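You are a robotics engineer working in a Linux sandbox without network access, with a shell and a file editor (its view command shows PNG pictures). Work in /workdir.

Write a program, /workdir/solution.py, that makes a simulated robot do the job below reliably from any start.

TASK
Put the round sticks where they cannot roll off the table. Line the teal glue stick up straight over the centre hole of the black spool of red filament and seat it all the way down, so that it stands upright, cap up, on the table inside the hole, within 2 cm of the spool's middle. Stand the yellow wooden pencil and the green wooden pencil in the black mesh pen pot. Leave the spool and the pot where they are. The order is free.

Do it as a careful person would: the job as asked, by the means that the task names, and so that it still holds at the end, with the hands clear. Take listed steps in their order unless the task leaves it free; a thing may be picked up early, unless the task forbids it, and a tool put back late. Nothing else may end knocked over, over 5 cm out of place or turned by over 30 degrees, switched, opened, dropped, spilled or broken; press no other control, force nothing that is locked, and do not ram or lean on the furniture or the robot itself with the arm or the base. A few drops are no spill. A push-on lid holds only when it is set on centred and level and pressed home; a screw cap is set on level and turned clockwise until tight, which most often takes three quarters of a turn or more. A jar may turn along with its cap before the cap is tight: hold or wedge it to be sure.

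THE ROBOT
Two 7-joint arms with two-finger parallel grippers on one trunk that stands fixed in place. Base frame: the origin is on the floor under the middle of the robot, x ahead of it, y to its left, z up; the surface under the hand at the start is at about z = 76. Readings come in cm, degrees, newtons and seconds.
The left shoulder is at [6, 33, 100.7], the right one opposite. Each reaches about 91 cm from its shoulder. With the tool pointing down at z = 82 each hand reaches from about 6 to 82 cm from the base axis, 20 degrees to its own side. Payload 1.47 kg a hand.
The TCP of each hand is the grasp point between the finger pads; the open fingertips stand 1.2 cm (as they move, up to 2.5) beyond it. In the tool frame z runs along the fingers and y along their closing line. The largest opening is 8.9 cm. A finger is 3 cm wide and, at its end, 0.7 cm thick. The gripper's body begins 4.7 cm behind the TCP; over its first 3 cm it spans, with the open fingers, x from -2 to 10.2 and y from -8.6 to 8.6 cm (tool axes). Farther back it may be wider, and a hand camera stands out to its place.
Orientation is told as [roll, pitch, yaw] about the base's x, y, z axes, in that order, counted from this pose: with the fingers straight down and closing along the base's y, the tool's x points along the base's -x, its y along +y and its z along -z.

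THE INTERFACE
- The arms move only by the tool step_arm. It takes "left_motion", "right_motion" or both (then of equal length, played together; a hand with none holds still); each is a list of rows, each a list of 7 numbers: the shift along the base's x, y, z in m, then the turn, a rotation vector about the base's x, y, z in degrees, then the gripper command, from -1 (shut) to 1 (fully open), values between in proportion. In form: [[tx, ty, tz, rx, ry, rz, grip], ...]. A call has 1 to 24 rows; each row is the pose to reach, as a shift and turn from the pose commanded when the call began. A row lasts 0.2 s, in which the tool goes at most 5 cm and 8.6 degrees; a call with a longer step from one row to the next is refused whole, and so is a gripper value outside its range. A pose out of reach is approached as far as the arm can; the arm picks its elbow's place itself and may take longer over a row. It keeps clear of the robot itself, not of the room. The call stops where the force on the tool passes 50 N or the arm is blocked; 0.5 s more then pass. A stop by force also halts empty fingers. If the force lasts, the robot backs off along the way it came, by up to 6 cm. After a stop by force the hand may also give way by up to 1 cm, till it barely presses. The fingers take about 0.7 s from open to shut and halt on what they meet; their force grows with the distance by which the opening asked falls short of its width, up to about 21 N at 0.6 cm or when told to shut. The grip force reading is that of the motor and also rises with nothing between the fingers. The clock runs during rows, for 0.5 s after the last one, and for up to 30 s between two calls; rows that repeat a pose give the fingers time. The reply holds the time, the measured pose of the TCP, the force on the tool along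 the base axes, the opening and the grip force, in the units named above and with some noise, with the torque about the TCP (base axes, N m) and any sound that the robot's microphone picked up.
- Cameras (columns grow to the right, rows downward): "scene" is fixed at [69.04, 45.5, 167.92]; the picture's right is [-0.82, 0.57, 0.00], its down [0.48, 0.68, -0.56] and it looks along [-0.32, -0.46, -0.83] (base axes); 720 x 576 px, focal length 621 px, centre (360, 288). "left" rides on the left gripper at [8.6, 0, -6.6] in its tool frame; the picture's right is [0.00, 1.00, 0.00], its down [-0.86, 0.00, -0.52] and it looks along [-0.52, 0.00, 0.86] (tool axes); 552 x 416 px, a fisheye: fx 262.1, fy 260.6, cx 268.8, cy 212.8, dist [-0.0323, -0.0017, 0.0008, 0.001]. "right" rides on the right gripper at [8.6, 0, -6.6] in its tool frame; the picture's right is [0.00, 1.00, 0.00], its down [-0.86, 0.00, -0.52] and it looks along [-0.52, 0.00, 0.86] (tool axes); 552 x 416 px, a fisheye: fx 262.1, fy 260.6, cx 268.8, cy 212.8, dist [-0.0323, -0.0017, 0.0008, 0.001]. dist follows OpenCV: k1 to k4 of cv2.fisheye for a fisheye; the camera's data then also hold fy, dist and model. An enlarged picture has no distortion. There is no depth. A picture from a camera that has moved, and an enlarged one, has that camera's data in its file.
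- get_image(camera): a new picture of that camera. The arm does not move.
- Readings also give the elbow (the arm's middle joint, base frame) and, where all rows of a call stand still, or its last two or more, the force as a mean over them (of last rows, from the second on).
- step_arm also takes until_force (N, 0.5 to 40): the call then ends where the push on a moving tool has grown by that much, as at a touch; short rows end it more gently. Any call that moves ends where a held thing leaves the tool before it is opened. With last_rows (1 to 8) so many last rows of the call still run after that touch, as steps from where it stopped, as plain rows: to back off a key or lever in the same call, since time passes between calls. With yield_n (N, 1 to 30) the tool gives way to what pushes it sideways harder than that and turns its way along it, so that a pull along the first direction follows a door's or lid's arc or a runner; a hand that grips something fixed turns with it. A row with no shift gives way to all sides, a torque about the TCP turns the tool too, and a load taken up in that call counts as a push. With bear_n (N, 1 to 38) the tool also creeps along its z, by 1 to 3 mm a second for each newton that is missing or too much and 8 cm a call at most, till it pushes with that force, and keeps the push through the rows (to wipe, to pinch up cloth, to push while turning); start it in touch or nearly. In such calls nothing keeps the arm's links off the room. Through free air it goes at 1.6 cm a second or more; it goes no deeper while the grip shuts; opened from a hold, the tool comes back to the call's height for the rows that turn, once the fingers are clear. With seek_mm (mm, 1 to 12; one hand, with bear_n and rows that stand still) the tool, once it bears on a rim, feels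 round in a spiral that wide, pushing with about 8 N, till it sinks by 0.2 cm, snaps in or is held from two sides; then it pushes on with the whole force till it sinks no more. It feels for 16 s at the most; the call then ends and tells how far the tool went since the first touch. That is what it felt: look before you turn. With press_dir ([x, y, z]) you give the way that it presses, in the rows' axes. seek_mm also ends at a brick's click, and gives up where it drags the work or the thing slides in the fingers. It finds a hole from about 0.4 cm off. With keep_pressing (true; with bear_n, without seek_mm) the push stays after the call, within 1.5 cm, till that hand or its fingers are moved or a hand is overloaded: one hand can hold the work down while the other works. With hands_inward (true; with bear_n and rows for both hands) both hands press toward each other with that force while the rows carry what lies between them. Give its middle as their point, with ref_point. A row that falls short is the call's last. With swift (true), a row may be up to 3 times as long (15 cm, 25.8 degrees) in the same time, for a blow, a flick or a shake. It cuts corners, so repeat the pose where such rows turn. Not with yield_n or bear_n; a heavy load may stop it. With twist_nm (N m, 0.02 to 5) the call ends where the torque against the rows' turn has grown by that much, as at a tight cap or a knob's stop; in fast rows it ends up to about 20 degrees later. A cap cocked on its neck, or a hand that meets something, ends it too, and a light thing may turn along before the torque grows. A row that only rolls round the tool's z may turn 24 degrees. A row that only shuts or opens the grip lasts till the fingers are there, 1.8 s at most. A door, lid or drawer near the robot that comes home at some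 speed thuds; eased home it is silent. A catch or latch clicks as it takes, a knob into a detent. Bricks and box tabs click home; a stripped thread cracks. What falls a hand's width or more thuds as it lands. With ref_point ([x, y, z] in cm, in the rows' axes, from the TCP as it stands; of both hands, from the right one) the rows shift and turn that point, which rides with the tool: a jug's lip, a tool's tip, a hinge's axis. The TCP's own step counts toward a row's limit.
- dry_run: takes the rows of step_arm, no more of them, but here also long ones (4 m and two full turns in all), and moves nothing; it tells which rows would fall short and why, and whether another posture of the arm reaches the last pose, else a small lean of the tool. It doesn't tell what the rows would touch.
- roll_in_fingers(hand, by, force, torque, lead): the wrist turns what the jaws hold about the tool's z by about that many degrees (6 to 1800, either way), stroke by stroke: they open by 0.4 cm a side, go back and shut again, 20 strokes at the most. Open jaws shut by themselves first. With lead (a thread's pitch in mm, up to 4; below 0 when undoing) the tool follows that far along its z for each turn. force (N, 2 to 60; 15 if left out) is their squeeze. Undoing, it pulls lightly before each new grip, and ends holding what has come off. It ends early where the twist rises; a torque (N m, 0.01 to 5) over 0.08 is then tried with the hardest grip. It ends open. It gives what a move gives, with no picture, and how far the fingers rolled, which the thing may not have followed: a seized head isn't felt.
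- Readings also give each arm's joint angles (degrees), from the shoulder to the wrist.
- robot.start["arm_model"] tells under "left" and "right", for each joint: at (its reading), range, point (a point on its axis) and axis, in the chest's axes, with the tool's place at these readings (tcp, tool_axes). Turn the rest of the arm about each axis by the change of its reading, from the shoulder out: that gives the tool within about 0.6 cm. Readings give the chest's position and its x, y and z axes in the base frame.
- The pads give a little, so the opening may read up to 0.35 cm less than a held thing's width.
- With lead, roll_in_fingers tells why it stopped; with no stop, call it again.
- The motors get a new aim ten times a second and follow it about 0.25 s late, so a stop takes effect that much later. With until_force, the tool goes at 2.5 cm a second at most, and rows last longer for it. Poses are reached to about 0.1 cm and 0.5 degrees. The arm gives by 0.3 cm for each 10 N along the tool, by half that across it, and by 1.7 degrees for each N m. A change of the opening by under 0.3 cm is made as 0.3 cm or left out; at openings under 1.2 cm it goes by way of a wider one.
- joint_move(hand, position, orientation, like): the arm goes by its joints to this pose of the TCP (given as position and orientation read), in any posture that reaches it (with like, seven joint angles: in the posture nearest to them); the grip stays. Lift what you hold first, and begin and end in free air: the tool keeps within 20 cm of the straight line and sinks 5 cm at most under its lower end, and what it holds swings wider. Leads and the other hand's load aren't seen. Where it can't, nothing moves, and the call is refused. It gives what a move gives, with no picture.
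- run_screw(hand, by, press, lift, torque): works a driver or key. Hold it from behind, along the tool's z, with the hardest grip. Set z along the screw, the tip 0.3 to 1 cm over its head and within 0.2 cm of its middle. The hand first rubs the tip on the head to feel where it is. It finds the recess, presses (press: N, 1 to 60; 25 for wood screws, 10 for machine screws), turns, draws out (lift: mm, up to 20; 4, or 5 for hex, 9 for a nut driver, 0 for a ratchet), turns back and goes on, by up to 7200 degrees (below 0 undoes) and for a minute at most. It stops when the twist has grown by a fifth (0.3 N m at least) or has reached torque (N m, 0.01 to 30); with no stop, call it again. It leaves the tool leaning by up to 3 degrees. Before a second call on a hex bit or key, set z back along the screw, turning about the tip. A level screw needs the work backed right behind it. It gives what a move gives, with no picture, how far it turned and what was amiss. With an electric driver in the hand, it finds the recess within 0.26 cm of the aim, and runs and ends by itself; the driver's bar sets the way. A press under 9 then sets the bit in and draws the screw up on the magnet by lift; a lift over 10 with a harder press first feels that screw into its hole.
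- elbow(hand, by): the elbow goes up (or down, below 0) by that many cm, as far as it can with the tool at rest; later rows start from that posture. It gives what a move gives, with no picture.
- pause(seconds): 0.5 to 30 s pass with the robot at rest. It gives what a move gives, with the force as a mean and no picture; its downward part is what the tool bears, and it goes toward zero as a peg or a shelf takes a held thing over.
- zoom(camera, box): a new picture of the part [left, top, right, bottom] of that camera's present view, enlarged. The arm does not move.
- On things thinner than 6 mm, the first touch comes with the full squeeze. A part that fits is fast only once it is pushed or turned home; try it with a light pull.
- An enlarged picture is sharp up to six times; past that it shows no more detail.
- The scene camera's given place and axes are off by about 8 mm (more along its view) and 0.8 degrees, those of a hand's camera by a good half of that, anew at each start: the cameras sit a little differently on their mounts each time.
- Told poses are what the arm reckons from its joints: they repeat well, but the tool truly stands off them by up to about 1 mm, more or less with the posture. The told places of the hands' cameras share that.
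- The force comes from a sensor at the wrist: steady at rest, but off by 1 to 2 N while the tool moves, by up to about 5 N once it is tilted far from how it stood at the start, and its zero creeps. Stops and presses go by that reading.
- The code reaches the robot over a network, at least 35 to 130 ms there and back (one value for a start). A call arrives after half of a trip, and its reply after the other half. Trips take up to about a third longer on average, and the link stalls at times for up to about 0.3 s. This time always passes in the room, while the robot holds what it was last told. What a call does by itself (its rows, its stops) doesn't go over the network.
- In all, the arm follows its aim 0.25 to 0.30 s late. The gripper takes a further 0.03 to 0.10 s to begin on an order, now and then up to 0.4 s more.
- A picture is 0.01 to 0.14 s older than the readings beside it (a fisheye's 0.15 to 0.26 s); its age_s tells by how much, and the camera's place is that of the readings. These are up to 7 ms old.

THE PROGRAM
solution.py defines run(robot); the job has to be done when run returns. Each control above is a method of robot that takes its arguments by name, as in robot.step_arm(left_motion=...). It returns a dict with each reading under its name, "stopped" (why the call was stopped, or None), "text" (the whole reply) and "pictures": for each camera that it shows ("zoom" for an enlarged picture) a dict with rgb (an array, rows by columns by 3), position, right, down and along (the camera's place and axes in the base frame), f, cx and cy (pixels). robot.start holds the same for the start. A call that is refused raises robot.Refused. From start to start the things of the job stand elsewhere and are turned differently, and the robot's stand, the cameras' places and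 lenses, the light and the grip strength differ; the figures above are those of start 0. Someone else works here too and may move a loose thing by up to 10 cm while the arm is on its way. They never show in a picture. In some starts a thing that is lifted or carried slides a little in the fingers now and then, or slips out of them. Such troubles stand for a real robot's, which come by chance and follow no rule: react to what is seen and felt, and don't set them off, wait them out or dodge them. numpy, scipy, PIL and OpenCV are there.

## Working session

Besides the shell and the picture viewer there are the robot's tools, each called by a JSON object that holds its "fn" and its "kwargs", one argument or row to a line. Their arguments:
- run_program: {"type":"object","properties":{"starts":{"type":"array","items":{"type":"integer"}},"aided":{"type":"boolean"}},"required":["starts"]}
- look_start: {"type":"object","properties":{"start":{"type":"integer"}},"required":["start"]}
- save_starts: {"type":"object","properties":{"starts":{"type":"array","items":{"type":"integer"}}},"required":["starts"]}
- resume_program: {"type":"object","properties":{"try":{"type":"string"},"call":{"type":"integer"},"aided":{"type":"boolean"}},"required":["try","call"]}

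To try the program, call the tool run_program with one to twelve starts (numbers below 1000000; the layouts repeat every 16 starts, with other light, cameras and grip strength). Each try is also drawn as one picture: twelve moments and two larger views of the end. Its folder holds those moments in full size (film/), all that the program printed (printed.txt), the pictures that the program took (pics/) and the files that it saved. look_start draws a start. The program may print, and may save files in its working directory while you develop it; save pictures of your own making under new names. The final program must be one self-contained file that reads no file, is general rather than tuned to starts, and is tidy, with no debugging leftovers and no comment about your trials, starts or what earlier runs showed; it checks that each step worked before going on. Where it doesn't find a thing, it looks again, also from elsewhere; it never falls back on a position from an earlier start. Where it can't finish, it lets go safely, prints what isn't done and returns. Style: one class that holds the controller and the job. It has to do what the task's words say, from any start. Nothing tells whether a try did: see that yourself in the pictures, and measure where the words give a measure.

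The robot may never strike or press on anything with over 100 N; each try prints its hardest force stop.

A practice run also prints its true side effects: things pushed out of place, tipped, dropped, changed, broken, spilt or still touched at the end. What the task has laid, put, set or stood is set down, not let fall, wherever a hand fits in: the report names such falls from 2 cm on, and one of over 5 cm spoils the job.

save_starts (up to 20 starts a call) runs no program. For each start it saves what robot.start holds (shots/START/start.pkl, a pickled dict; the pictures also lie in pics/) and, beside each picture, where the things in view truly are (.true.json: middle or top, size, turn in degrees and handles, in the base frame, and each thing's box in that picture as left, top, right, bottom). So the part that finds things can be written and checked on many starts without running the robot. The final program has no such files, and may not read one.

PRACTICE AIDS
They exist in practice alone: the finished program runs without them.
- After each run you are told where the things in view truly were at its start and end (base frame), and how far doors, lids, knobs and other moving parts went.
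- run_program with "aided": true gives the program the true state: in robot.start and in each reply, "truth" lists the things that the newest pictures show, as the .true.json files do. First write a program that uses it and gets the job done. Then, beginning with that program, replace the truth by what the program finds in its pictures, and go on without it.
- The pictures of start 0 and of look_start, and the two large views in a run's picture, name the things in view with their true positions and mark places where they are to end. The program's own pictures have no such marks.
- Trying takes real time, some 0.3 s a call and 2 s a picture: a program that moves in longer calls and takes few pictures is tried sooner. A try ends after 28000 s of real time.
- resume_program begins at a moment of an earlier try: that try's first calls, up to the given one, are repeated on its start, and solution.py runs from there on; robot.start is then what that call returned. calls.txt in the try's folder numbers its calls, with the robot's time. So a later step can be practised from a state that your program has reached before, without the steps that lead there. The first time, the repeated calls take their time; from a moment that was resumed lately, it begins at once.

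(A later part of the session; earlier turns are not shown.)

```bash
cd /workdir/dev; wc main.py; cat main.py
```

```text
 1044  6734 58697 main.py
"""Seats the glue stick in the filament spool and stands both pencils in the pen pot.

Lengths are in cm and angles in degrees, in the base frame unless a name says "tool".
A pose is [x, y, z, roll, pitch, yaw] of a TCP; its yaw is not wrapped, so that it also tells
which way round the wrist gets there. A stick is [x, y, z of its middle, unit axis], the axis
pointing from the end that is to be on top to its foot.
"""
import contextlib
import itertools

import cv2
import numpy as np
from scipy.spatial.transform import Rotation

TABLE = 76.0
AREA = np.array([[28.0, -64.0], [84.0, 64.0]])      # where things are looked for
REACH = 72.0                                        # beyond this x a stick is unlikely
SIDE = {"left": 1, "right": -1}
OTHER = {"left": "right", "right": "left"}
SHOULDER = {hand: np.array([6.0, 33.0 * side, 100.7]) for hand, side in SIDE.items()}
REST = {hand: np.array([35.0, 30.0 * side, 112.0, -22.0 * side, 0.0, 8.0 * side])
        for hand, side in SIDE.items()}
CAMERA_ON_TOOL = np.array([8.62, 0.0, -6.61])
WIDE_OPEN = 8.89
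UP = np.array([0.0, 0.0, 1.0])

HOLDERS = {
    "spool": {"radius": 7.0, "bore": 2.6, "floor": TABLE, "top": TABLE + 4.4},
    "pot": {"radius": 4.0, "bore": 3.7, "floor": TABLE + 0.4, "top": TABLE + 9.8},
}
# paint: colour, from and to along the axis. plain: from and to of a part that shows by its edges only.
# holds: distances of the grip from the top end. gaps: openings on the way to the grip.
# leans: slants at which it is put in. most_lean, most_off: the slant, and the distance from the
# holder's axis, up to which it counts as standing in it.
PENCIL = {"length": 17.2, "radius": 0.38, "holder": "pot", "holds": (3.8, 2.6, 1.6), "gaps": (3.0, 1.8),
          "leans": (15, 21), "most_lean": 45, "most_off": 4.4}
STICKS = {
    "glue stick": {"length": 9.7, "radius": 1.22, "holder": "spool", "holds": (2.9, 2.0), "gaps": (6.0, 4.0),
                   "leans": (0,), "most_lean": 12, "most_off": 1.8,
                   "paint": ("teal", -4.7, -0.95), "plain": (0.0, 4.4)},
    "yellow pencil": {**PENCIL, "paint": ("yellow", -6.7, 6.7)},
    "green pencil": {**PENCIL, "paint": ("green", -6.7, 6.7)},
}
THINGS = [*HOLDERS, *STICKS]
SEEN = 0.3                                          # least match that counts as a sighting
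SURE = 0.37                                         # least match for a sighting at a new place
NEAR = 45.0                                         # range at which a camera is good to 1 cm
FREE = 0.1                                          # handicap of a pose that rests on nothing known
STAGES = (12.0, 6.0, 2.0)                           # heights over a grip from which the hand aims
LOOKOUTS = [np.array([x, y, TABLE]) for x, y in ((48, 5), (45, 35), (45, -30), (66, -15), (66, 20),
                                                 (50, -55), (50, 58))]
TOUCH = 3.0                                         # force (N) that ends a guarded move
ATTEMPTS = 7                                        # for each stick


class StickTidier:
    """Controls both arms and does the job: one hand works while the other one watches."""

    def __init__(self, robot):
        self.robot = robot
        self.state = robot.start
        self.random = np.random.default_rng(0)
        self.grip = {hand: 1.0 for hand in SIDE}
        self.yaw = {hand: 0.0 for hand in SIDE}
        self.mount_error = {hand: np.zeros(6) for hand in SIDE}
        self.rest_joints = {}
        self.places = {}                # where each thing was last seen
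        self.ranges = {}                # and from how far
        self.clutter = np.zeros((0, 3))
        self.failed_poses = []
        self.load = None                # name, place in the tool frame and first grip pose of what is held

    # ------------------------------------------------------------------ geometry

    @staticmethod
    def unit(vectors):
        return vectors / np.maximum(np.linalg.norm(vectors, axis=-1, keepdims=True), 1e-9)

    @staticmethod
    def heading(degrees):
        """Level unit vectors with these bearings."""
        angle = np.radians(degrees)
        return np.stack([np.cos(angle), np.sin(angle), 0.0 * angle], -1)

    @staticmethod
    def bearing(vector):
        return np.degrees(np.arctan2(vector[..., 1], vector[..., 0]))

    @staticmethod
    def tool_axes(pose):
        """The tool's axes as columns, for one pose or several."""
        return Rotation.from_euler("xyz", pose[..., 3:], degrees=True).as_matrix() * [-1.0, 1.0, -1.0]

    @staticmethod
    def finger_reach(gap):
        """How far the fingertips stand beyond the TCP; they swing forward on 5.5 cm links."""
        return np.sqrt(5.5 ** 2 - (gap / 2 - 0.9) ** 2) - 3.0

    def ring(self, count):
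        return self.heading(np.arange(count) * 360.0 / count)

    @staticmethod
    def table_grid(step, height):
        x, y = np.meshgrid(*(np.arange(low, high, step) for low, high in AREA.T), indexing="ij")
        return np.stack([x, y, np.full_like(x, height)], -1)

    def climb(self, score, start, spread, rounds=6, count=120):
        """Improves start by a shrinking random search along the rows of spread."""
        best = start
        for shrink in 0.6 ** np.arange(rounds):
            trials = best + shrink * self.random.standard_normal((count, len(spread))) @ spread
            trials[0] = best
            scores = score(trials)
            elite = trials[np.argsort(scores)[-count // 15:]]
            choice = np.array([elite.mean(0), elite[-1]])
            middle, top = score(choice)
            best = choice[0] if middle > top - 0.01 else choice[1]
        return best

    # ------------------------------------------------------------------ cameras

    def make_view(self, hand, picture):
        """A hand camera's picture with its corrected place and its colour maps."""
        axes = np.array([picture["right"], picture["down"], picture["along"]], float)
        shift, turn = np.split(self.mount_error[hand], 2)
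        view = {"origin": picture["position"] + shift @ axes,
                "axes": Rotation.from_rotvec(turn, degrees=True).as_matrix() @ axes,
                "focal": np.array([picture["f"], picture["fy"]]),
                "centre": np.array([picture["cx"], picture["cy"]]) - 0.5,
                "lens": np.r_[picture["dist"][::-1], 1.0],
                "rgb": cv2.GaussianBlur(picture["rgb"].astype(np.float32), (0, 0), 0.6)}
        seen = self.sample(view, "rgb", self.table_grid(1.0, TABLE)[8:36]).reshape(-1, 3)
        seen = seen[seen.min(1) > 80]
        table = np.median(seen, 0) if len(seen) > 50 else np.full(3, 200.0)
        red, green, blue = np.moveaxis(view["rgb"] / table.astype(np.float32), -1, 0)
        bright = np.maximum(np.maximum(red, green), blue)
        scale = bright + 0.15
        yellow = np.minimum(red, green) - blue - 2.0 * np.maximum(0.8 * red - green, 0)
        teal = np.minimum(green, blue) - red - 0.7 * np.abs(green - blue)
        view["yellow"] = np.clip((yellow / scale - 0.06) / 0.22, 0, 1)
        view["green"] = np.clip(((green - np.maximum(red, blue)) / scale - 0.03) / 0.15, 0, 1)
        view["teal"] = np.clip((teal / scale - 0.06) / 0.15, 0, 1)
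        view["painted"] = np.max([view["yellow"], view["green"], view["teal"]], 0)
        view["light"] = np.log((red + green + blue) / 3 + 0.05)
        view["edge"] = np.clip(np.hypot(*np.gradient(view["light"])) / 0.04 - 0.25, 0, 1)
        view["dark"] = np.clip((0.7 - bright) / 0.2, 0, 1) * (bright > 0.03)
        tint = (bright - np.minimum(np.minimum(red, green), blue)) / scale
        view["bare"] = cv2.blur(((tint < 0.055) & (bright > 0.5)).astype(np.float32), (7, 7))
        return view

    @staticmethod
    def project(view, points):
        local = (points - view["origin"]) @ view["axes"].T
        off_axis = np.maximum(np.hypot(local[..., 0], local[..., 1]), 1e-6)
        angle = np.minimum(np.arctan2(off_axis, local[..., 2]), 1.5)
        stretch = angle * np.polyval(view["lens"], angle * angle) / off_axis
        return local[..., :2] * stretch[..., None] * view["focal"] + view["centre"]

    def sample(self, view, layer, points):
        """The values of one of a view's maps where these points appear; 0 outside the picture."""
        pixels = self.project(view, points).astype(np.float32).reshape(len(points), -1, 2)
        values = cv2.remap(view[layer], pixels, None, cv2.INTER_LINEAR)
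        return values.reshape(points.shape[:-1] + view[layer].shape[2:])

    @staticmethod
    def raise_to(view, point, heights):
        """The points at these heights that appear where the given one does."""
        ray = point - view["origin"]
        return view["origin"] + ray * ((heights - view["origin"][2]) / ray[2])[:, None]

    def picture(self, hand):
        return self.robot.get_image(camera=hand)["pictures"][hand]

    def look(self):
        return [self.make_view(hand, self.picture(hand)) for hand in SIDE]

    def sample_remounted(self, view, layer, points, errors):
        """What sample would give if the camera were shifted and turned by each of these errors."""
        local = (points - view["origin"]) @ view["axes"].T - errors[:, None, :3]
        turns = Rotation.from_rotvec(errors[:, 3:], degrees=True).as_matrix()
        return self.sample({**view, "origin": 0.0, "axes": np.eye(3)}, layer, local @ turns.transpose(0, 2, 1))

    def fit_mount(self, hand, pictures, pose):
        """How a camera sits on its mount. Its open fingers must appear where they are, and the pictures,
        taken from one spot with the hand turned differently, must agree on the table."""
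        views = [self.make_view(hand, picture) for picture in pictures]
        for view in views:
            detail = cv2.GaussianBlur(view["light"], (0, 0), 1.0) - cv2.GaussianBlur(view["light"], (0, 0), 4.0)
            view["detail"] = np.tanh(detail / 0.1)
            view["texture"] = cv2.GaussianBlur(np.abs(view["detail"]), (0, 0), 7.0)
        grey = np.max([picture["rgb"].mean(2) for picture in pictures], 0).astype(np.float32)
        views[-1]["grey"] = cv2.GaussianBlur(np.sqrt(np.minimum(grey, 200) / 200), (0, 0), 0.7)

        inner, tip = WIDE_OPEN / 2 + 0.12, self.finger_reach(WIDE_OPEN)
        edges = [([1.5, inner + 0.7, -0.5], [1.5, inner + 0.7, tip - 0.1], [0, 1, 0]),
                 ([1.5, inner + 0.65, tip], [1.5, inner + 0.2, tip], [0, 0, 1]),
                 ([1.2, inner, tip], [-1.2, inner, tip], [0, -1, 0]),
                 ([-1.5, inner, tip - 0.4], [-1.5, inner, -1.8], [0, -1, 0])]
        pairs = np.array([point + side * np.array(outward) for start, end, outward in edges
                          for point in np.linspace(start, end, 6) for side in (0.07, -0.07)])
        pairs = pose[:3] + np.r_[pairs, pairs * [1, -1, 1]] @ self.tool_axes(pose).T
        table = self.table_grid(0.5, TABLE + 1)[16:].reshape(-1, 3)
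        texture = np.median([self.sample(view, "texture", table) for view in views], 0)
        table = self.random.choice(table, 3000, replace=False, p=texture / texture.sum())

        def fingers(errors):
            grey = self.sample_remounted(views[-1], "grey", pairs, errors)
            return 10 * np.mean((grey[:, ::2] - grey[:, 1::2]) * (grey[:, 1::2] < 0.75), 1)

        def agreement(errors):
            details = [self.sample_remounted(view, "detail", table, errors) for view in views]
            return -30 * sum(np.mean(np.minimum(np.abs(one - other), 0.7), 1)
                             for one, other in itertools.combinations(details, 2))

        steps = np.arange(-1.2, 1.21, 0.12)
        grid = np.array(list(itertools.product(steps, steps, 1.4 * steps, [0], [0], [0])))
        shifts = np.diag([0.08, 0.08, 0.15, 0, 0, 0])[:3]
        fingertips = (pairs.mean(0) - views[-1]["origin"]) @ views[-1]["axes"].T
        turns = np.c_[np.cross(np.radians(np.eye(3)), fingertips), np.eye(3)]
        error = self.climb(fingers, grid[np.argmax(fingers(grid))], shifts)
        error = self.climb(agreement, error, 0.7 * turns, count=200)
        return self.climb(fingers, error, shifts, count=200)

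    # ------------------------------------------------------------------ finding things

    def refine(self, score, views, guesses, spread, settle=np.asarray):
        """Takes the best of the guesses and improves it, trusting the nearer camera more."""
        start = guesses[np.argmax(score(settle(guesses), None))]
        weights = [1 / np.linalg.norm(start[:3] - view["origin"]) for view in views]
        return settle(self.climb(lambda trials: score(settle(trials), weights), start, spread)[None])

    def holder_match(self, view, name, centres, slack=0.0):
        """How well the outline of the spool or the pot, standing at each centre, fits a view."""
        radius, top = HOLDERS[name]["radius"], HOLDERS[name]["top"] - TABLE
        ring = self.ring(32)
        facing = ((view["origin"] - centres) @ ring.T > radius)[..., None]

        def light(distance, height):
            return self.sample(view, "light", centres[:, None] + distance * ring + height * UP)

        def outline(height):
            level = np.where(facing, 0.1, height)
            return np.mean([np.clip(light(radius + width, level) - light(radius - width, level), -0.3, 1)
                            for width in (0.15 + slack, 0.4 + slack)], (0, 2))

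        if name == "spool":
            face = self.sample(view, "dark", centres[:, None] + np.r_[3.6 * ring, 5.8 * ring] + top * UP)
            return outline(top) * face.mean(1)
        face = self.sample(view, "dark", centres[:, None] + np.r_[1.2 * ring[::4], 3.0 * ring[::2]] + 0.4 * UP)
        wire = np.min([light(radius - 0.13 + shift, top - 0.1) for shift in {-slack, 0, slack}], 0)
        beside = (light(radius + 0.35 + slack, top - 0.1) + light(radius - 0.6 - slack, top - 0.1)) / 2
        rim = np.clip((beside - wire) / 0.5, -0.3, 1).mean(1)
        return np.sqrt(np.maximum(outline(0.7), 0) * np.maximum(rim, 0)) * face.mean(1)

    def find_holder(self, name, views):
        """The best fitting place for the middle of the foot of the spool or the pot, if any."""
        grid = self.table_grid(0.5, TABLE).reshape(-1, 3)
        for other in HOLDERS.keys() & self.places.keys():
            apart = np.linalg.norm(grid - self.places[other], axis=1)
            grid = grid[apart < 14 if other == name else apart > 10]
        spots = self.ring(8) * 0.65 * HOLDERS[name]["radius"]
        spots[:, 2] = HOLDERS[name]["top"] - TABLE if name == "spool" else 0.4
        dark = np.max([self.sample(view, "dark", grid[:, None] + spots).mean(1) for view in views], 0)
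        if not np.any(dark > 0.6):
            return None

        def score(centres, weights):
            slack = 0.25 if weights is None else 0.0
            return np.average([self.holder_match(view, name, centres, slack) for view in views], 0, weights)

        return self.refine(score, views, grid[dark > 0.6], 0.3 * np.eye(3)[:2])[0]
< truncated lines 274-757 >
...art), **guard)
            self.yaw[hand] = part[:, 5].mean()
            stopped, now = self.state["stopped"], self.pose(hand)
            if stopped and guard and "changed by as much" in stopped:
                return True
            if stopped:
                raise RuntimeError(stopped)
            if (np.linalg.norm((now - part[-1])[:3]) > 1.0
                    or np.abs(self.tool_axes(now) - self.tool_axes(part[-1])).max() > 0.08):
                self.failed_poses.append(poses[-1])
                raise RuntimeError(f"the {hand} arm fell short of its aim")
        return False

    def move(self, hand, *ways):
        self.play(hand, self.between([self.pose(hand), *ways], 4.3, 7.0, eased=True))

    def travel(self, hand, goal):
        self.move(hand, *self.route(self.pose(hand), goal, self.gap(hand), self.load))

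    def feel(self, hand, goal, step=0.5):
        """Moves slowly toward a pose; returns whether the hand touched something on the way."""
        return self.play(hand, self.between([self.pose(hand), goal], step, 2.0), until_force=TOUCH)

    def set_gap(self, hand, gap):
        self.grip[hand] = min(2 * gap / WIDE_OPEN - 1, 1.0)
        self.command(self.robot.step_arm, **self.motion(hand, self.pose(hand)[None]))

    def rise(self, hand, height):
        """Goes straight up to a height, or as far toward it as the arm can."""
        if self.pose(hand)[2] < height:
            with contextlib.suppress(RuntimeError):
                self.move(hand, self.above(self.pose(hand), height - self.pose(hand)[2]))

    def swing(self, hand, goal, joints):
        """Goes by the joints to a pose high over the table, into the posture nearest to these angles."""
        self.command(self.robot.joint_move, hand=hand, position=goal[:3].tolist(),
                     orientation=goal[3:].tolist(), like=joints)
        self.yaw[hand] = goal[5]

    def park(self, hand):
        """Brings an empty hand to its rest pose, open and in its usual posture."""
        self.rise(hand, TABLE + 24)
        self.set_gap(hand, WIDE_OPEN)
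        with contextlib.suppress(RuntimeError):
            self.travel(hand, REST[hand])
        usual = self.rest_joints.setdefault(hand, self.joints(hand))
        if np.abs(np.subtract(self.joints(hand), usual)).max() > 45:
            self.rise(hand, TABLE + 32)
            with contextlib.suppress(RuntimeError):
                self.swing(hand, REST[hand], usual)

    def make_way(self, hand, places):
        """Puts a hand at rest, and the other one where it can watch these places from aside."""
        other = OTHER[hand]
        aside = REST[other].copy()
        aside[1] = SIDE[other] * max(abs(aside[1]), *(SIDE[other] * place[1] + 30 for place in places))
        for who, goal in ((other, aside), (hand, REST[hand])):
            if np.abs(self.pose(who) - goal).max() > 2:
                self.travel(who, goal)

    # ------------------------------------------------------------------ the job

    def calibrate(self, hand):
        """Turns a hand about its camera, takes a picture each time and fits the camera's mounting to them."""
        rest, side, pictures = REST[hand], SIDE[hand], []
        camera = rest[:3] + self.tool_axes(rest) @ CAMERA_ON_TOOL
        for turn in ([10 * side, 10, 0], [-10 * side, 0, 60 * side], rest[3:]):
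            pose = np.r_[0, 0, 0, turn]
            with contextlib.suppress(RuntimeError):
                self.move(hand, np.r_[camera - self.tool_axes(pose) @ CAMERA_ON_TOOL, turn])
            self.command(self.robot.pause, seconds=0.5)
            pictures.append(self.picture(hand))
        self.mount_error[hand] = self.fit_mount(hand, pictures, self.pose(hand))

    def look_closely(self, point):
        """Looks at a point on the table from near by, with the hand on its side."""
        hand = "left" if point[1] > 0 else "right"
        self.make_way(hand, [point])
        yaw = self.yaw_at(hand, point, 40)
        reach = (point - 9 * self.heading(yaw) - SHOULDER[hand])[:2]
        spot = SHOULDER[hand][:2] + self.unit(reach) * np.clip(np.linalg.norm(reach), 30, 56)
        self.travel(hand, np.r_[spot, TABLE + 25, 0, 0, yaw])
        return self.observe()

    def survey(self, names):
        """Looks over the table, and again from other places for any of these things that isn't seen
        or is seen at its holder without standing in it. What stays unseen is forgotten."""
        for hand in SIDE:
            if np.abs(self.pose(hand) - REST[hand]).max() > 2:
                self.park(hand)
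        views = self.look()
        seen = self.observe(views=views)
        self.clutter = self.find_clutter(views)
        for name in names:
            home = self.places.get(STICKS[name]["holder"]) if name in STICKS else None
            doubtful = (name in seen and home is not None and not self.in_place(name)
                        and np.linalg.norm((self.places[name][:3] - home)[:2]) < 7)
            if name in seen and not doubtful:
                continue
            for point in [place[:3] for place in (self.places.get(name), home) if place is not None] + LOOKOUTS:
                try:
                    seen |= self.look_closely(point)
                except RuntimeError as trouble:
                    print(f"Looking for the {name}: {trouble}")
                if name in seen:
                    break
            else:
                self.places.pop(name, None)

    def peek(self, hand, name):
        """Shifts and turns the watching hand until it sees a thing that was hidden from it."""
        start = self.pose(hand)
        for change in ([12, 0, 0, 0, 0, 25 * SIDE[hand]], [-3, 0, 8, 0, 0, -20 * SIDE[hand]]):
            with contextlib.suppress(RuntimeError):
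                self.move(hand, start + change)
            if name in self.observe([name]):
                break

    def holding(self, hand, name):
        return self.grip[hand] == -1 and abs(self.gap(hand) / (2 * STICKS[name]["radius"]) - 0.97) < 0.35

    def pick_up(self, hand, name, grip):
        """Comes down on a stick in stages, aiming anew at each, and shuts the fingers on it."""
        pose, ends = grip["pose"], [1, 1, 1] + [grip["end"]] * 3
        self.travel(hand, self.above(pose, STAGES[0]))
        self.set_gap(hand, grip["gap"])
        for rise in STAGES:
            if rise < STAGES[0] and self.feel(hand, self.above(pose, rise)):
                self.failed_poses.append(pose)
                raise RuntimeError("the hand met something on its way down")
            for _ in range(5):
                if name not in self.observe(THINGS if rise == STAGES[0] else [name]):
                    raise RuntimeError("it is no longer in sight")
                if self.in_place(name):
                    return
                aimed = pose
                pose = self.grip_pose(name, self.places[name] * ends, grip["hold"], grip["gap"], *pose[4:])
                change = (pose - aimed)[:3] @ self.tool_axes(pose)
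                if np.linalg.norm(change) > 2.5 or abs(pose[5] - aimed[5]) > 15:
                    raise RuntimeError("it has moved")
                if abs(change[1]) < 0.25 and abs(change[0]) < 0.5:
                    break
                self.feel(hand, self.above(pose, rise))
        self.feel(hand, self.above(pose, -0.6 if self.tip_height(pose, grip["gap"]) < 0.3 else 0), 0.3)
        self.set_gap(hand, 0)
        if not self.holding(hand, name):
            self.failed_poses.append(pose)
            self.set_gap(hand, grip["gap"])
            raise RuntimeError("the fingers did not close on it")
        self.load = {"name": name, "held": self.held_at(self.pose(hand), self.places[name] * ends),
                     "from": self.pose(hand), "joints": self.joints(hand)}

    def measure_load(self, view, pose):
        """How the held stick sits in the fingers, from where its colour begins and ends in the hand's own
        view. It can only slide along itself and turn about the closing line; shadow counts neither way."""
        spec, held = STICKS[self.load["name"]], self.load["held"]
        colour, start, end = spec["paint"]
        axes = self.tool_axes(pose)
        camera = (view["origin"] - pose[:3]) @ axes * [1, 0, 1]
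        step, angles = 0.25, np.arange(0, 78, 0.25)
        rays = np.c_[-np.sin(np.radians(angles)), 0 * angles, np.cos(np.radians(angles))]
        points = pose[:3] + (camera + np.multiply.outer([9, 13, 22], rays)) @ axes.T
        painted, dark = (self.sample(view, layer, points).max(0) for layer in (colour, "dark"))
        evidence = step * np.cumsum(2 * painted - 1 + dark * (1 - painted))

        slide, turn = (part.reshape(-1, 1) for part in np.meshgrid(np.arange(-3, 3.01, 0.1), np.arange(-70, 70.1, 1)))
        pivot = held[:3] + held[3:] * ((1.6 * UP - held[:3]) @ held[3:])
        turns = Rotation.from_euler("y", turn, degrees=True)
        middle, axis = pivot + turns.apply(held[:3] - pivot + slide * held[3:]), turns.apply(held[3:])
        corners = np.array([middle + along * axis + np.cross(axis, [0, side * spec["radius"], 0]) - camera
                            for along in (start, end) for side in (-1, 1)])
        seen_at = np.degrees(np.arctan2(-corners[..., 0], corners[..., 2]))
        scores = np.interp(seen_at.max(0), angles, evidence) - np.interp(seen_at.min(0), angles, evidence)
        best = np.argmax(scores - (1.5 * np.abs(slide) + 0.25 * np.abs(turn))[:, 0])
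        return np.r_[middle[best], axis[best]]

    def check_load(self, hand):
        """Makes sure of the held stick, and sees where the other things are now."""
        name, views = self.load["name"], self.look()
        if not self.holding(hand, name):
            raise RuntimeError("it slipped out of the fingers")
        self.load["held"] = self.measure_load(views[list(SIDE).index(hand)], self.pose(hand))
        return self.observe([other for other in THINGS if other != name], views)

    def put_in(self, hand, name):
        """Carries the held stick over its holder, lowers it until its foot touches the floor and lets go."""
        holder = STICKS[name]["holder"]
        self.move(hand, self.above(self.pose(hand), 7))
        self.check_load(hand)
        for turn in range(7):
            seat = self.reachable_seat(hand, self.load)
            if seat is None:
                raise RuntimeError(f"the hand has no room or reach at the {holder}")
            aimed, centre = self.carried(seat["pose"][None], self.load["held"])[0], self.places[holder]
            self.travel(hand, seat["over"])
            if holder not in self.check_load(hand) and turn == 0:
                self.peek(OTHER[hand], holder)
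            stick = self.carried(seat["pose"][None], self.load["held"])[0]
            if self.shift(name, aimed, stick) + self.shift(holder, centre, self.places[holder]) > 0.5 + 0.2 * turn:
                continue
            down = np.r_[stick[3:], 0, 0, 0]
            touched = self.feel(hand, seat["pose"] - 1.5 * down) or self.feel(hand, seat["pose"] + 1.8 * down, 0.3)
            self.observe([holder])
            if (touched and self.pose(hand)[2] < seat["pose"][2] + 1.8 and self.holding(hand, name)
                    and self.shift(holder, centre, self.places[holder]) < 2):
                return self.let_go(hand)
            self.failed_poses.append(seat["pose"])
            self.move(hand, seat["over"])
            self.check_load(hand)
        raise RuntimeError(f"it would not go into the {holder}")

    def open_fingers(self, hand):
        """Frees the held stick, and notes where it left the hand."""
        name, held = self.load["name"], self.load["held"]
        self.places[name], self.ranges[name] = self.carried(self.pose(hand)[None], held)[0], np.inf
        self.load = None
        self.set_gap(hand, STICKS[name]["gaps"][0])

    def let_go(self, hand):
        """Opens the fingers and draws them back along themselves."""
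        self.open_fingers(hand)
        pose = self.pose(hand)
        self.move(hand, pose - np.r_[6 * self.tool_axes(pose)[:, 2], 0, 0, 0])

    def put_back(self, hand):
        """Sets the held stick down where it was taken, or else straight below."""
        over = self.above(self.load["from"], 4)
        try:
            if not self.reachable(hand, self.route(self.pose(hand), over, self.gap(hand), self.load)):
                self.rise(hand, TABLE + 34)
                self.swing(hand, np.r_[over[:2], TABLE + 26, over[3:]], self.load["joints"])
            self.travel(hand, over)
        except RuntimeError as trouble:
            print(f"Putting the {self.load['name']} back: {trouble}")
        if self.holding(hand, self.load["name"]):
            self.feel(hand, self.above(self.pose(hand), TABLE - self.pose(hand)[2]), 0.4)
            self.let_go(hand)

    def put_away(self, name):
        """One attempt at a stick; it ends with a close look at the result and an empty hand."""
        hand, grip = self.choose_grip(name)
        try:
            self.pick_up(hand, name, grip)
            if self.load:
                self.put_in(hand, name)
                pose = self.pose(hand)
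                with contextlib.suppress(RuntimeError):
                    self.travel(hand, np.r_[pose[:2], TABLE + 26, 0, 0.4 * pose[4], pose[5]])
                self.set_gap(hand, WIDE_OPEN)
                self.observe()
        finally:
            if self.load and self.holding(hand, name):
                with contextlib.suppress(RuntimeError):
                    self.put_back(hand)
            if self.load:
                self.open_fingers(hand)
            self.park(hand)

    def next_stick(self, attempts):
        """The glue stick first, then the pencil that is nearer to the pot; failed ones wait their turn."""
        def order(name):
            way = np.linalg.norm(self.places[name][:3] - self.places[STICKS[name]["holder"]])
            return attempts[name] // 3, "pencil" in name, way

        return min((name for name in STICKS if attempts[name] < ATTEMPTS and not self.in_place(name)
                    and name in self.places and STICKS[name]["holder"] in self.places), key=order, default=None)

    def do_job(self):
        for hand in SIDE:
            self.park(hand)
        for hand in SIDE:
            self.calibrate(hand)
        attempts = dict.fromkeys(STICKS, 0)
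        self.survey(THINGS)
        while name := self.next_stick(attempts):
            attempts[name] += 1
            try:
                self.put_away(name)
            except RuntimeError as trouble:
                print(f"The {name}: {trouble}")
            self.survey([STICKS[name]["holder"], name])
        for hand in SIDE:
            self.park(hand)
        for name, spec in STICKS.items():
            if not self.in_place(name):
                print(f"Not done: the {name} does not stand in the {spec['holder']}.")


def run(robot):
    StickTidier(robot).do_job()
```

```bash
cd /workdir/dev; sed -n 272,520p main.py
```

```text
    def stick_match(self, view, name, sticks):
        """How well each stick fits a view: its colour on it, and none beside it or past its ends.
        Another colour may lie along it only where it stands, as two pencils do in the pot."""
        spec = STICKS[name]
        radius, (colour, start, end) = spec["radius"], spec["paint"]
        middle, axis = sticks[:, None, :3], sticks[:, None, 3:]
        points = middle + axis * np.linspace(start, end, 2 * int((end - start) / 3) + 7)[:, None]
        rays = points - view["origin"]
        distance = np.linalg.norm(rays, axis=-1, keepdims=True)
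        margin = 0.12 + 1.5 * distance / view["focal"][0]
        across = self.unit(np.cross(axis, rays))
        on = np.mean([self.sample(view, colour, points + share * radius * across) for share in (-0.7, 0, 0.7)], 0)
        flanks = np.stack([points + sign * (radius + margin) * across for sign in (-1, 1)], 1)
        beside = np.where(np.abs(axis[..., 2:]) > 0.7, self.sample(view, colour, flanks),
                          self.sample(view, "painted", flanks)).max(1)
        ends = np.s_[:, [0, -1]]
        rays = rays[ends] / distance[ends]
        outward = np.cross(rays, across[ends]) * np.array([[-1], [1]])
        edge = points[ends] + outward * radius * np.abs(np.sum(rays * axis, -1, keepdims=True))
        inside, outside = (self.sample(view, colour, edge + sign * outward * margin[ends]) for sign in (-1, 1))
        match = 0.8 * (on - beside)[:, 1:-1].mean(1) + 0.2 * (inside - outside).mean(1)
        if "plain" in spec:
            points = middle + axis * np.linspace(*spec["plain"], 6)[:, None]
            outline = np.concatenate([points + sign * radius * across[:, -1:] for sign in (-1, 1)], 1)
            match *= 0.7 + 0.3 * self.sample(view, "edge", outline).mean(1)
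        return match

    def plausibility(self, name, sticks):
        """A bonus for poses near the last known one; a penalty for those out of reach or inside something."""
        spec, points = STICKS[name], self.spine(name, sticks, 9)
        bonus = -np.maximum(TABLE - 0.3 - points[..., 2].min(1), 0) - 0.1 * np.maximum(sticks[:, 0] - REACH, 0)
        for other in HOLDERS.keys() & self.places.keys():
            holder = HOLDERS[other]
            off_centre = np.linalg.norm((points - self.places[other])[..., :2], axis=-1)
            hollow = (off_centre < holder["bore"] - spec["radius"] + 0.8) & (np.abs(sticks[:, 5:]) > 0.7)
            bonus -= 0.3 * np.any((points[..., 2] < holder["top"] - 0.5) & (off_centre < holder["radius"] - 0.5)
                                  & ~hollow, 1)
        if name in self.places:
            bonus += 0.15 * np.exp(-(self.shift(name, self.places[name], sticks) / 3) ** 2)
        return bonus

    def patches(self, view, name):
        """The largest patches of a stick's colour, as the two ends of each in the table's plane."""
        step, grid = 0.25, self.table_grid(0.25, TABLE)
        colour = self.sample(view, STICKS[name]["paint"][0], grid)
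        if STICKS[name]["holder"] == "pot":
            colour = cv2.morphologyEx(colour, cv2.MORPH_TOPHAT, np.ones((int(2.75 / step),) * 2, np.uint8))
        count, labels = cv2.connectedComponents(cv2.dilate((colour > 0.35).astype(np.uint8), np.ones((3, 3))))
        mass = np.bincount(labels.ravel(), (colour * (colour > 0.35)).ravel(), count)
        found = []
        for label in np.argsort(-mass)[:5]:
            if mass[label] * step ** 2 > 0.6:
                points = grid[(labels == label) & (colour > 0.35)]
                centre = points.mean(0)
                along = np.linalg.svd(points - centre, full_matrices=False)[2][0]
                found.append(centre + np.outer(np.percentile((points - centre) @ along, [1, 99]), along))
        return found

    def pencil_guesses(self, name, views):
        """Sets of (possible poses, ways they may be adjusted, handicap): lying, and anyhow."""
        spec = STICKS[name]
        half, heights = spec["paint"][2], TABLE + spec["radius"] + np.arange(0, 16, 0.7)
        lying, loose = [], []
        for view in views:
            for ends in self.patches(view, name):
                first, second = (self.raise_to(view, end, heights) for end in ends)
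                axis = self.unit(second[0] - first[0])
                lying += [np.r_[(first[0] + second[0]) / 2 + shift * axis, axis] for shift in np.arange(-5, 5.1, 0.5)]
                first, second = np.repeat(first, len(heights), 0), np.tile(second, (len(heights), 1))
                fits = np.abs(np.linalg.norm(second - first, axis=1) - 1.5 * half) < 0.65 * half
                first, second = first[fits], second[fits]
                axis = self.unit(second - first)
                loose += [*np.c_[first + half * axis, axis], *np.c_[second - half * axis, axis]]
        return [(lying, [0.25, 0.25, 0, 0.025, 0.025, 0], 0.0), (loose, [0.3] * 3 + [0.04] * 3, FREE)]

    def glue_guesses(self, name, views):
        """Sets of (possible poses, ways they may be adjusted, handicap): upright, lying, and anyhow."""
        spec = STICKS[name]
        cap = np.mean(spec["paint"][1:])
        level = self.ring(24)
        slanted = np.concatenate([[-UP]] + [level[::2] * np.cos(dip) - UP * np.sin(dip) for dip in (0, 0.5, 1.15)])
        kinds = [([-UP], [spec["length"] / 2 - cap], [0.3, 0.3, 0, 0, 0, 0], 0.0),
                 (level, [spec["radius"]], [0.3, 0.3, 0, 0.08, 0.08, 0], 0.02),
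                 (slanted, np.arange(2.0, 13.0, 0.8), [0.3] * 3 + [0.08] * 3, FREE)]
        spots = [(view, ends.mean(0)) for view in views for ends in self.patches(view, name)]
        return [([np.r_[centre - cap * axis, axis] for view, spot in spots
                  for centre in self.raise_to(view, spot, TABLE + np.array(heights)) for axis in axes],
                 spread, handicap) for axes, heights, spread, handicap in kinds]

    def straightened(self, sticks):
        return np.c_[sticks[:, :3], self.unit(sticks[:, 3:])]

    def leaning(self, name, sticks):
        """The nearest poses in which sticks stand on their holder's floor and lean on its rim."""
        spec = STICKS[name]
        holder, centre = HOLDERS[spec["holder"]], self.places[spec["holder"]]
        inner, ends = holder["bore"] - spec["radius"], []
        for height, least in ((holder["floor"], 0.5 * inner), (holder["top"], inner - 0.3)):
            offsets = (sticks[:, :3] + sticks[:, 3:] * (height - sticks[:, 2:3]) / sticks[:, 5:] - centre) * [1, 1, 0]
            radii = np.clip(np.linalg.norm(offsets, axis=1, keepdims=True), least, inner + 0.2)
            ends.append(centre + self.unit(offsets) * radii + (height - TABLE) * UP)
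        axes = self.unit(ends[0] - ends[1])
        rise = spec["radius"] * np.linalg.norm(axes[:, :2], axis=1, keepdims=True) * UP
        return np.c_[ends[0] + rise - axes * spec["length"] / 2, axes]

    def leaning_guesses(self, name):
        spec = STICKS[name]
        holder, centre = HOLDERS[spec["holder"]], self.places[spec["holder"]]
        circle = centre + (holder["bore"] - spec["radius"]) * self.ring(36)
        feet = np.repeat(circle + (holder["floor"] - TABLE) * UP, len(circle), 0)
        axes = self.unit(feet - np.tile(circle + (holder["top"] - TABLE) * UP, (len(circle), 1)))
        return np.c_[feet - spec["length"] / 2 * axes, axes][axes[:, 2] > -0.96]

    def find_stick(self, name, views):
        """The best fitting pose of a stick, if any fits well: on the table, in its holder, as it was last
        seen, or anyhow. The last kind has to show in both views and to be near the last known place."""
        def score(sticks, weights):
            matches = [self.stick_match(view, name, sticks) for view in views]
            return np.average(matches, 0, weights) + self.plausibility(name, sticks)

        guess = self.pencil_guesses if "pencil" in name else self.glue_guesses
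        kinds = [(*kind, self.straightened) for kind in guess(name, views)]
        if STICKS[name]["holder"] in self.places:
            kinds.append((self.leaning_guesses(name), [0.2, 0.2, 0, 0.03, 0.03, 0],
                          -0.08 if "pencil" in name and self.in_place(name) else 0.04,
                          lambda sticks: self.leaning(name, sticks)))
        if self.ranges.get(name, np.inf) < np.inf:
            kinds.append(([self.places[name]], [0.25, 0.25, 0, 0.03, 0.03, 0], 0.06, self.straightened))
        best, best_merit = None, SURE
        for sticks, spread, handicap, settle in kinds:
            sticks = np.reshape(sticks, (-1, 6))
            if handicap == FREE:
                sticks = sticks[np.linalg.norm(sticks - self.places.get(name, np.inf), axis=1) < 25]
            if len(sticks):
                stick = self.refine(score, views, sticks[:30000], np.diag(spread), settle)
                worse, better = sorted(self.stick_match(view, name, stick)[0] for view in views)
                merit = worse + (0 if handicap == FREE else 0.7 * (better - worse)) - handicap
                merit += self.plausibility(name, stick)[0]
                if merit > best_merit:
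                    best, best_merit = stick[0], merit
        return best

    def find_clutter(self, views):
        """Points on the far part of the table, and stacked over them, that no view shows to be free."""
        feet = self.table_grid(2.5, TABLE).reshape(-1, 3)
        apart = np.linalg.norm(feet[:, None, :2] - self.obstacles()[:, :2], axis=-1).min(1, initial=99)
        points = feet[(feet[:, 0] > 52) & (apart > 3.5), None] + np.outer([1.0, 4.5, 8.0, 11.5], UP)
        covered = np.all([self.sample(view, "bare", points) < 0.75 for view in views], 0)
        return points[np.logical_and.accumulate(covered, axis=1)]

    # ------------------------------------------------------------------ keeping track of things

    @staticmethod
    def spine(name, sticks, count=2):
        """Points along each stick, from its top to its foot."""
        shares = np.linspace(-0.5, 0.5, count)[:, None] * STICKS[name]["length"]
        return sticks[..., None, :3] + shares * sticks[..., None, 3:]

    def shift(self, name, old, new):
        """How far apart two places of a thing are; a pencil may point either way."""
        if name in HOLDERS:
            return np.linalg.norm(new - old)
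        old, new = self.spine(name, old), self.spine(name, new)
        return np.min([np.linalg.norm(new - ends, axis=-1).max(-1)
                       for ends in ((old, old[::-1]) if "pencil" in name else (old,))], 0)

    def observe(self, names=THINGS, views=None):
        """Looks for these things and returns the ones seen. A sighting from afar doesn't replace a nearer
        one that it agrees with; one that disagrees needs both cameras, or a clear and near view."""
        views = views or self.look()
        seen = set()
        for name in names:
            find, match = ((self.find_holder, self.holder_match) if name in HOLDERS
                           else (self.find_stick, self.stick_match))
            place, old = find(name, views), self.places.get(name)
            if place is None:
                continue
            matches = np.array([match(view, name, place[None])[0] for view in views])
            ranges = np.array([np.linalg.norm(place[:3] - view["origin"]) for view in views])[matches > SEEN]
            if not len(ranges):
                continue
            agrees = old is not None and self.shift(name, old, place) < (ranges.min() / NEAR) ** 2
            clear = matches.max() > SURE and (old is None or name in HOLDERS or ranges.min() < NEAR)
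            if agrees or clear or len(ranges) > 1:
                seen.add(name)
                if "pencil" in name and old is not None and place[3:] @ old[3:] < 0:
                    place[3:] *= -1
                if not agrees or ranges.min() < 1.2 * self.ranges[name]:
                    self.places[name], self.ranges[name] = place, ranges.min()
        return seen

    def in_place(self, name):
        """Whether a stick was last seen standing in its holder."""
        spec = STICKS[name]
        if name not in self.places or spec["holder"] not in self.places:
            return False
        holder, axis = HOLDERS[spec["holder"]], self.places[name][3:]
        if (abs(axis[2]) if "pencil" in name else -axis[2]) < np.cos(np.radians(spec["most_lean"])):
            return False
        foot = min(self.spine(name, self.places[name]), key=lambda end: end[2])
        at_rim = foot + axis * (holder["top"] - foot[2]) / axis[2]
        off_centre = np.linalg.norm((np.array([foot, at_rim]) - self.places[spec["holder"]])[:, :2], axis=1)
        return foot[2] < holder["floor"] + 2.0 and off_centre.max() < spec["most_off"]

    def obstacles(self, without=()):
        """The known things as balls: rows of x, y, z and radius."""
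        balls = [np.zeros((0, 4))]
        for name, place in self.places.items():
            if name in without:
                continue
            if name in STICKS:
                points, radius = self.spine(name, place, 18), STICKS[name]["radius"]
            else:
                holder, radius = HOLDERS[name], 0.3
                rim = self.ring(int(5 * holder["radius"])) * (holder["radius"] - radius)
                top = holder["top"] - TABLE - radius
                walls = [rim + level * UP for level in np.linspace(0.5, top, int(top / 2) + 1)]
                points = place + np.concatenate(walls + [self.ring(16) * (holder["bore"] + radius) + top * UP])
            balls.append(np.c_[points, np.full(len(points), radius)])
        return np.concatenate(balls)

    # ------------------------------------------------------------------ planning

    def hand_boxes(self, gap):
        """The hand as boxes in the tool frame, mirrored in y: low and high corners, fingers first."""
        inner, tip = gap / 2, self.finger_reach(gap)
        return np.array([[[-1.5, inner, tip - 2.2], [1.5, inner + 0.8, tip]],
                         [[-1.6, inner, tip - 6.0], [1.6, inner + 1.9, tip - 2.2]],
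                         [[-1.0, 0.0, -10.5], [1.0, inner + 4.2, tip - 5.5]],
                         [[-2.0, 0.0, -7.7], [2.0, 5.2, -4.7]],
                         [[-6.5, 0.0, -12.0], [10.8, 2.0, -7.5]],
                         [[3.8, 0.0, -12.0], [10.8, 2.0, -4.7]],
                         [[-4.5, 0.0, -30.0], [4.5, 5.2, -7.7]],
                         [[-11.5, 0.0, -30.0], [11.5, 10.0, -19.0]]])

    def hand_distances(self, poses, gap, points):
        """How far each point is from the hand in each pose."""
        local = ((points - poses[:, None, :3]) @ self.tool_axes(poses)).astype(np.float32)
        local[..., 1] = np.abs(local[..., 1])
        squares = [np.square(local - np.clip(local, low, high)).sum(-1)
                   for low, high in self.hand_boxes(gap).astype(np.float32)]
        return np.sqrt(np.min(squares, 0))

    def hand_room(self, poses, gap, balls):
        return (self.hand_distances(poses, gap, balls[:, :3]) - balls[:, 3]).min(1, initial=99)

    def hand_heights(self, poses, gap):
        """How high over the table each of the hand's boxes is in each pose."""
```

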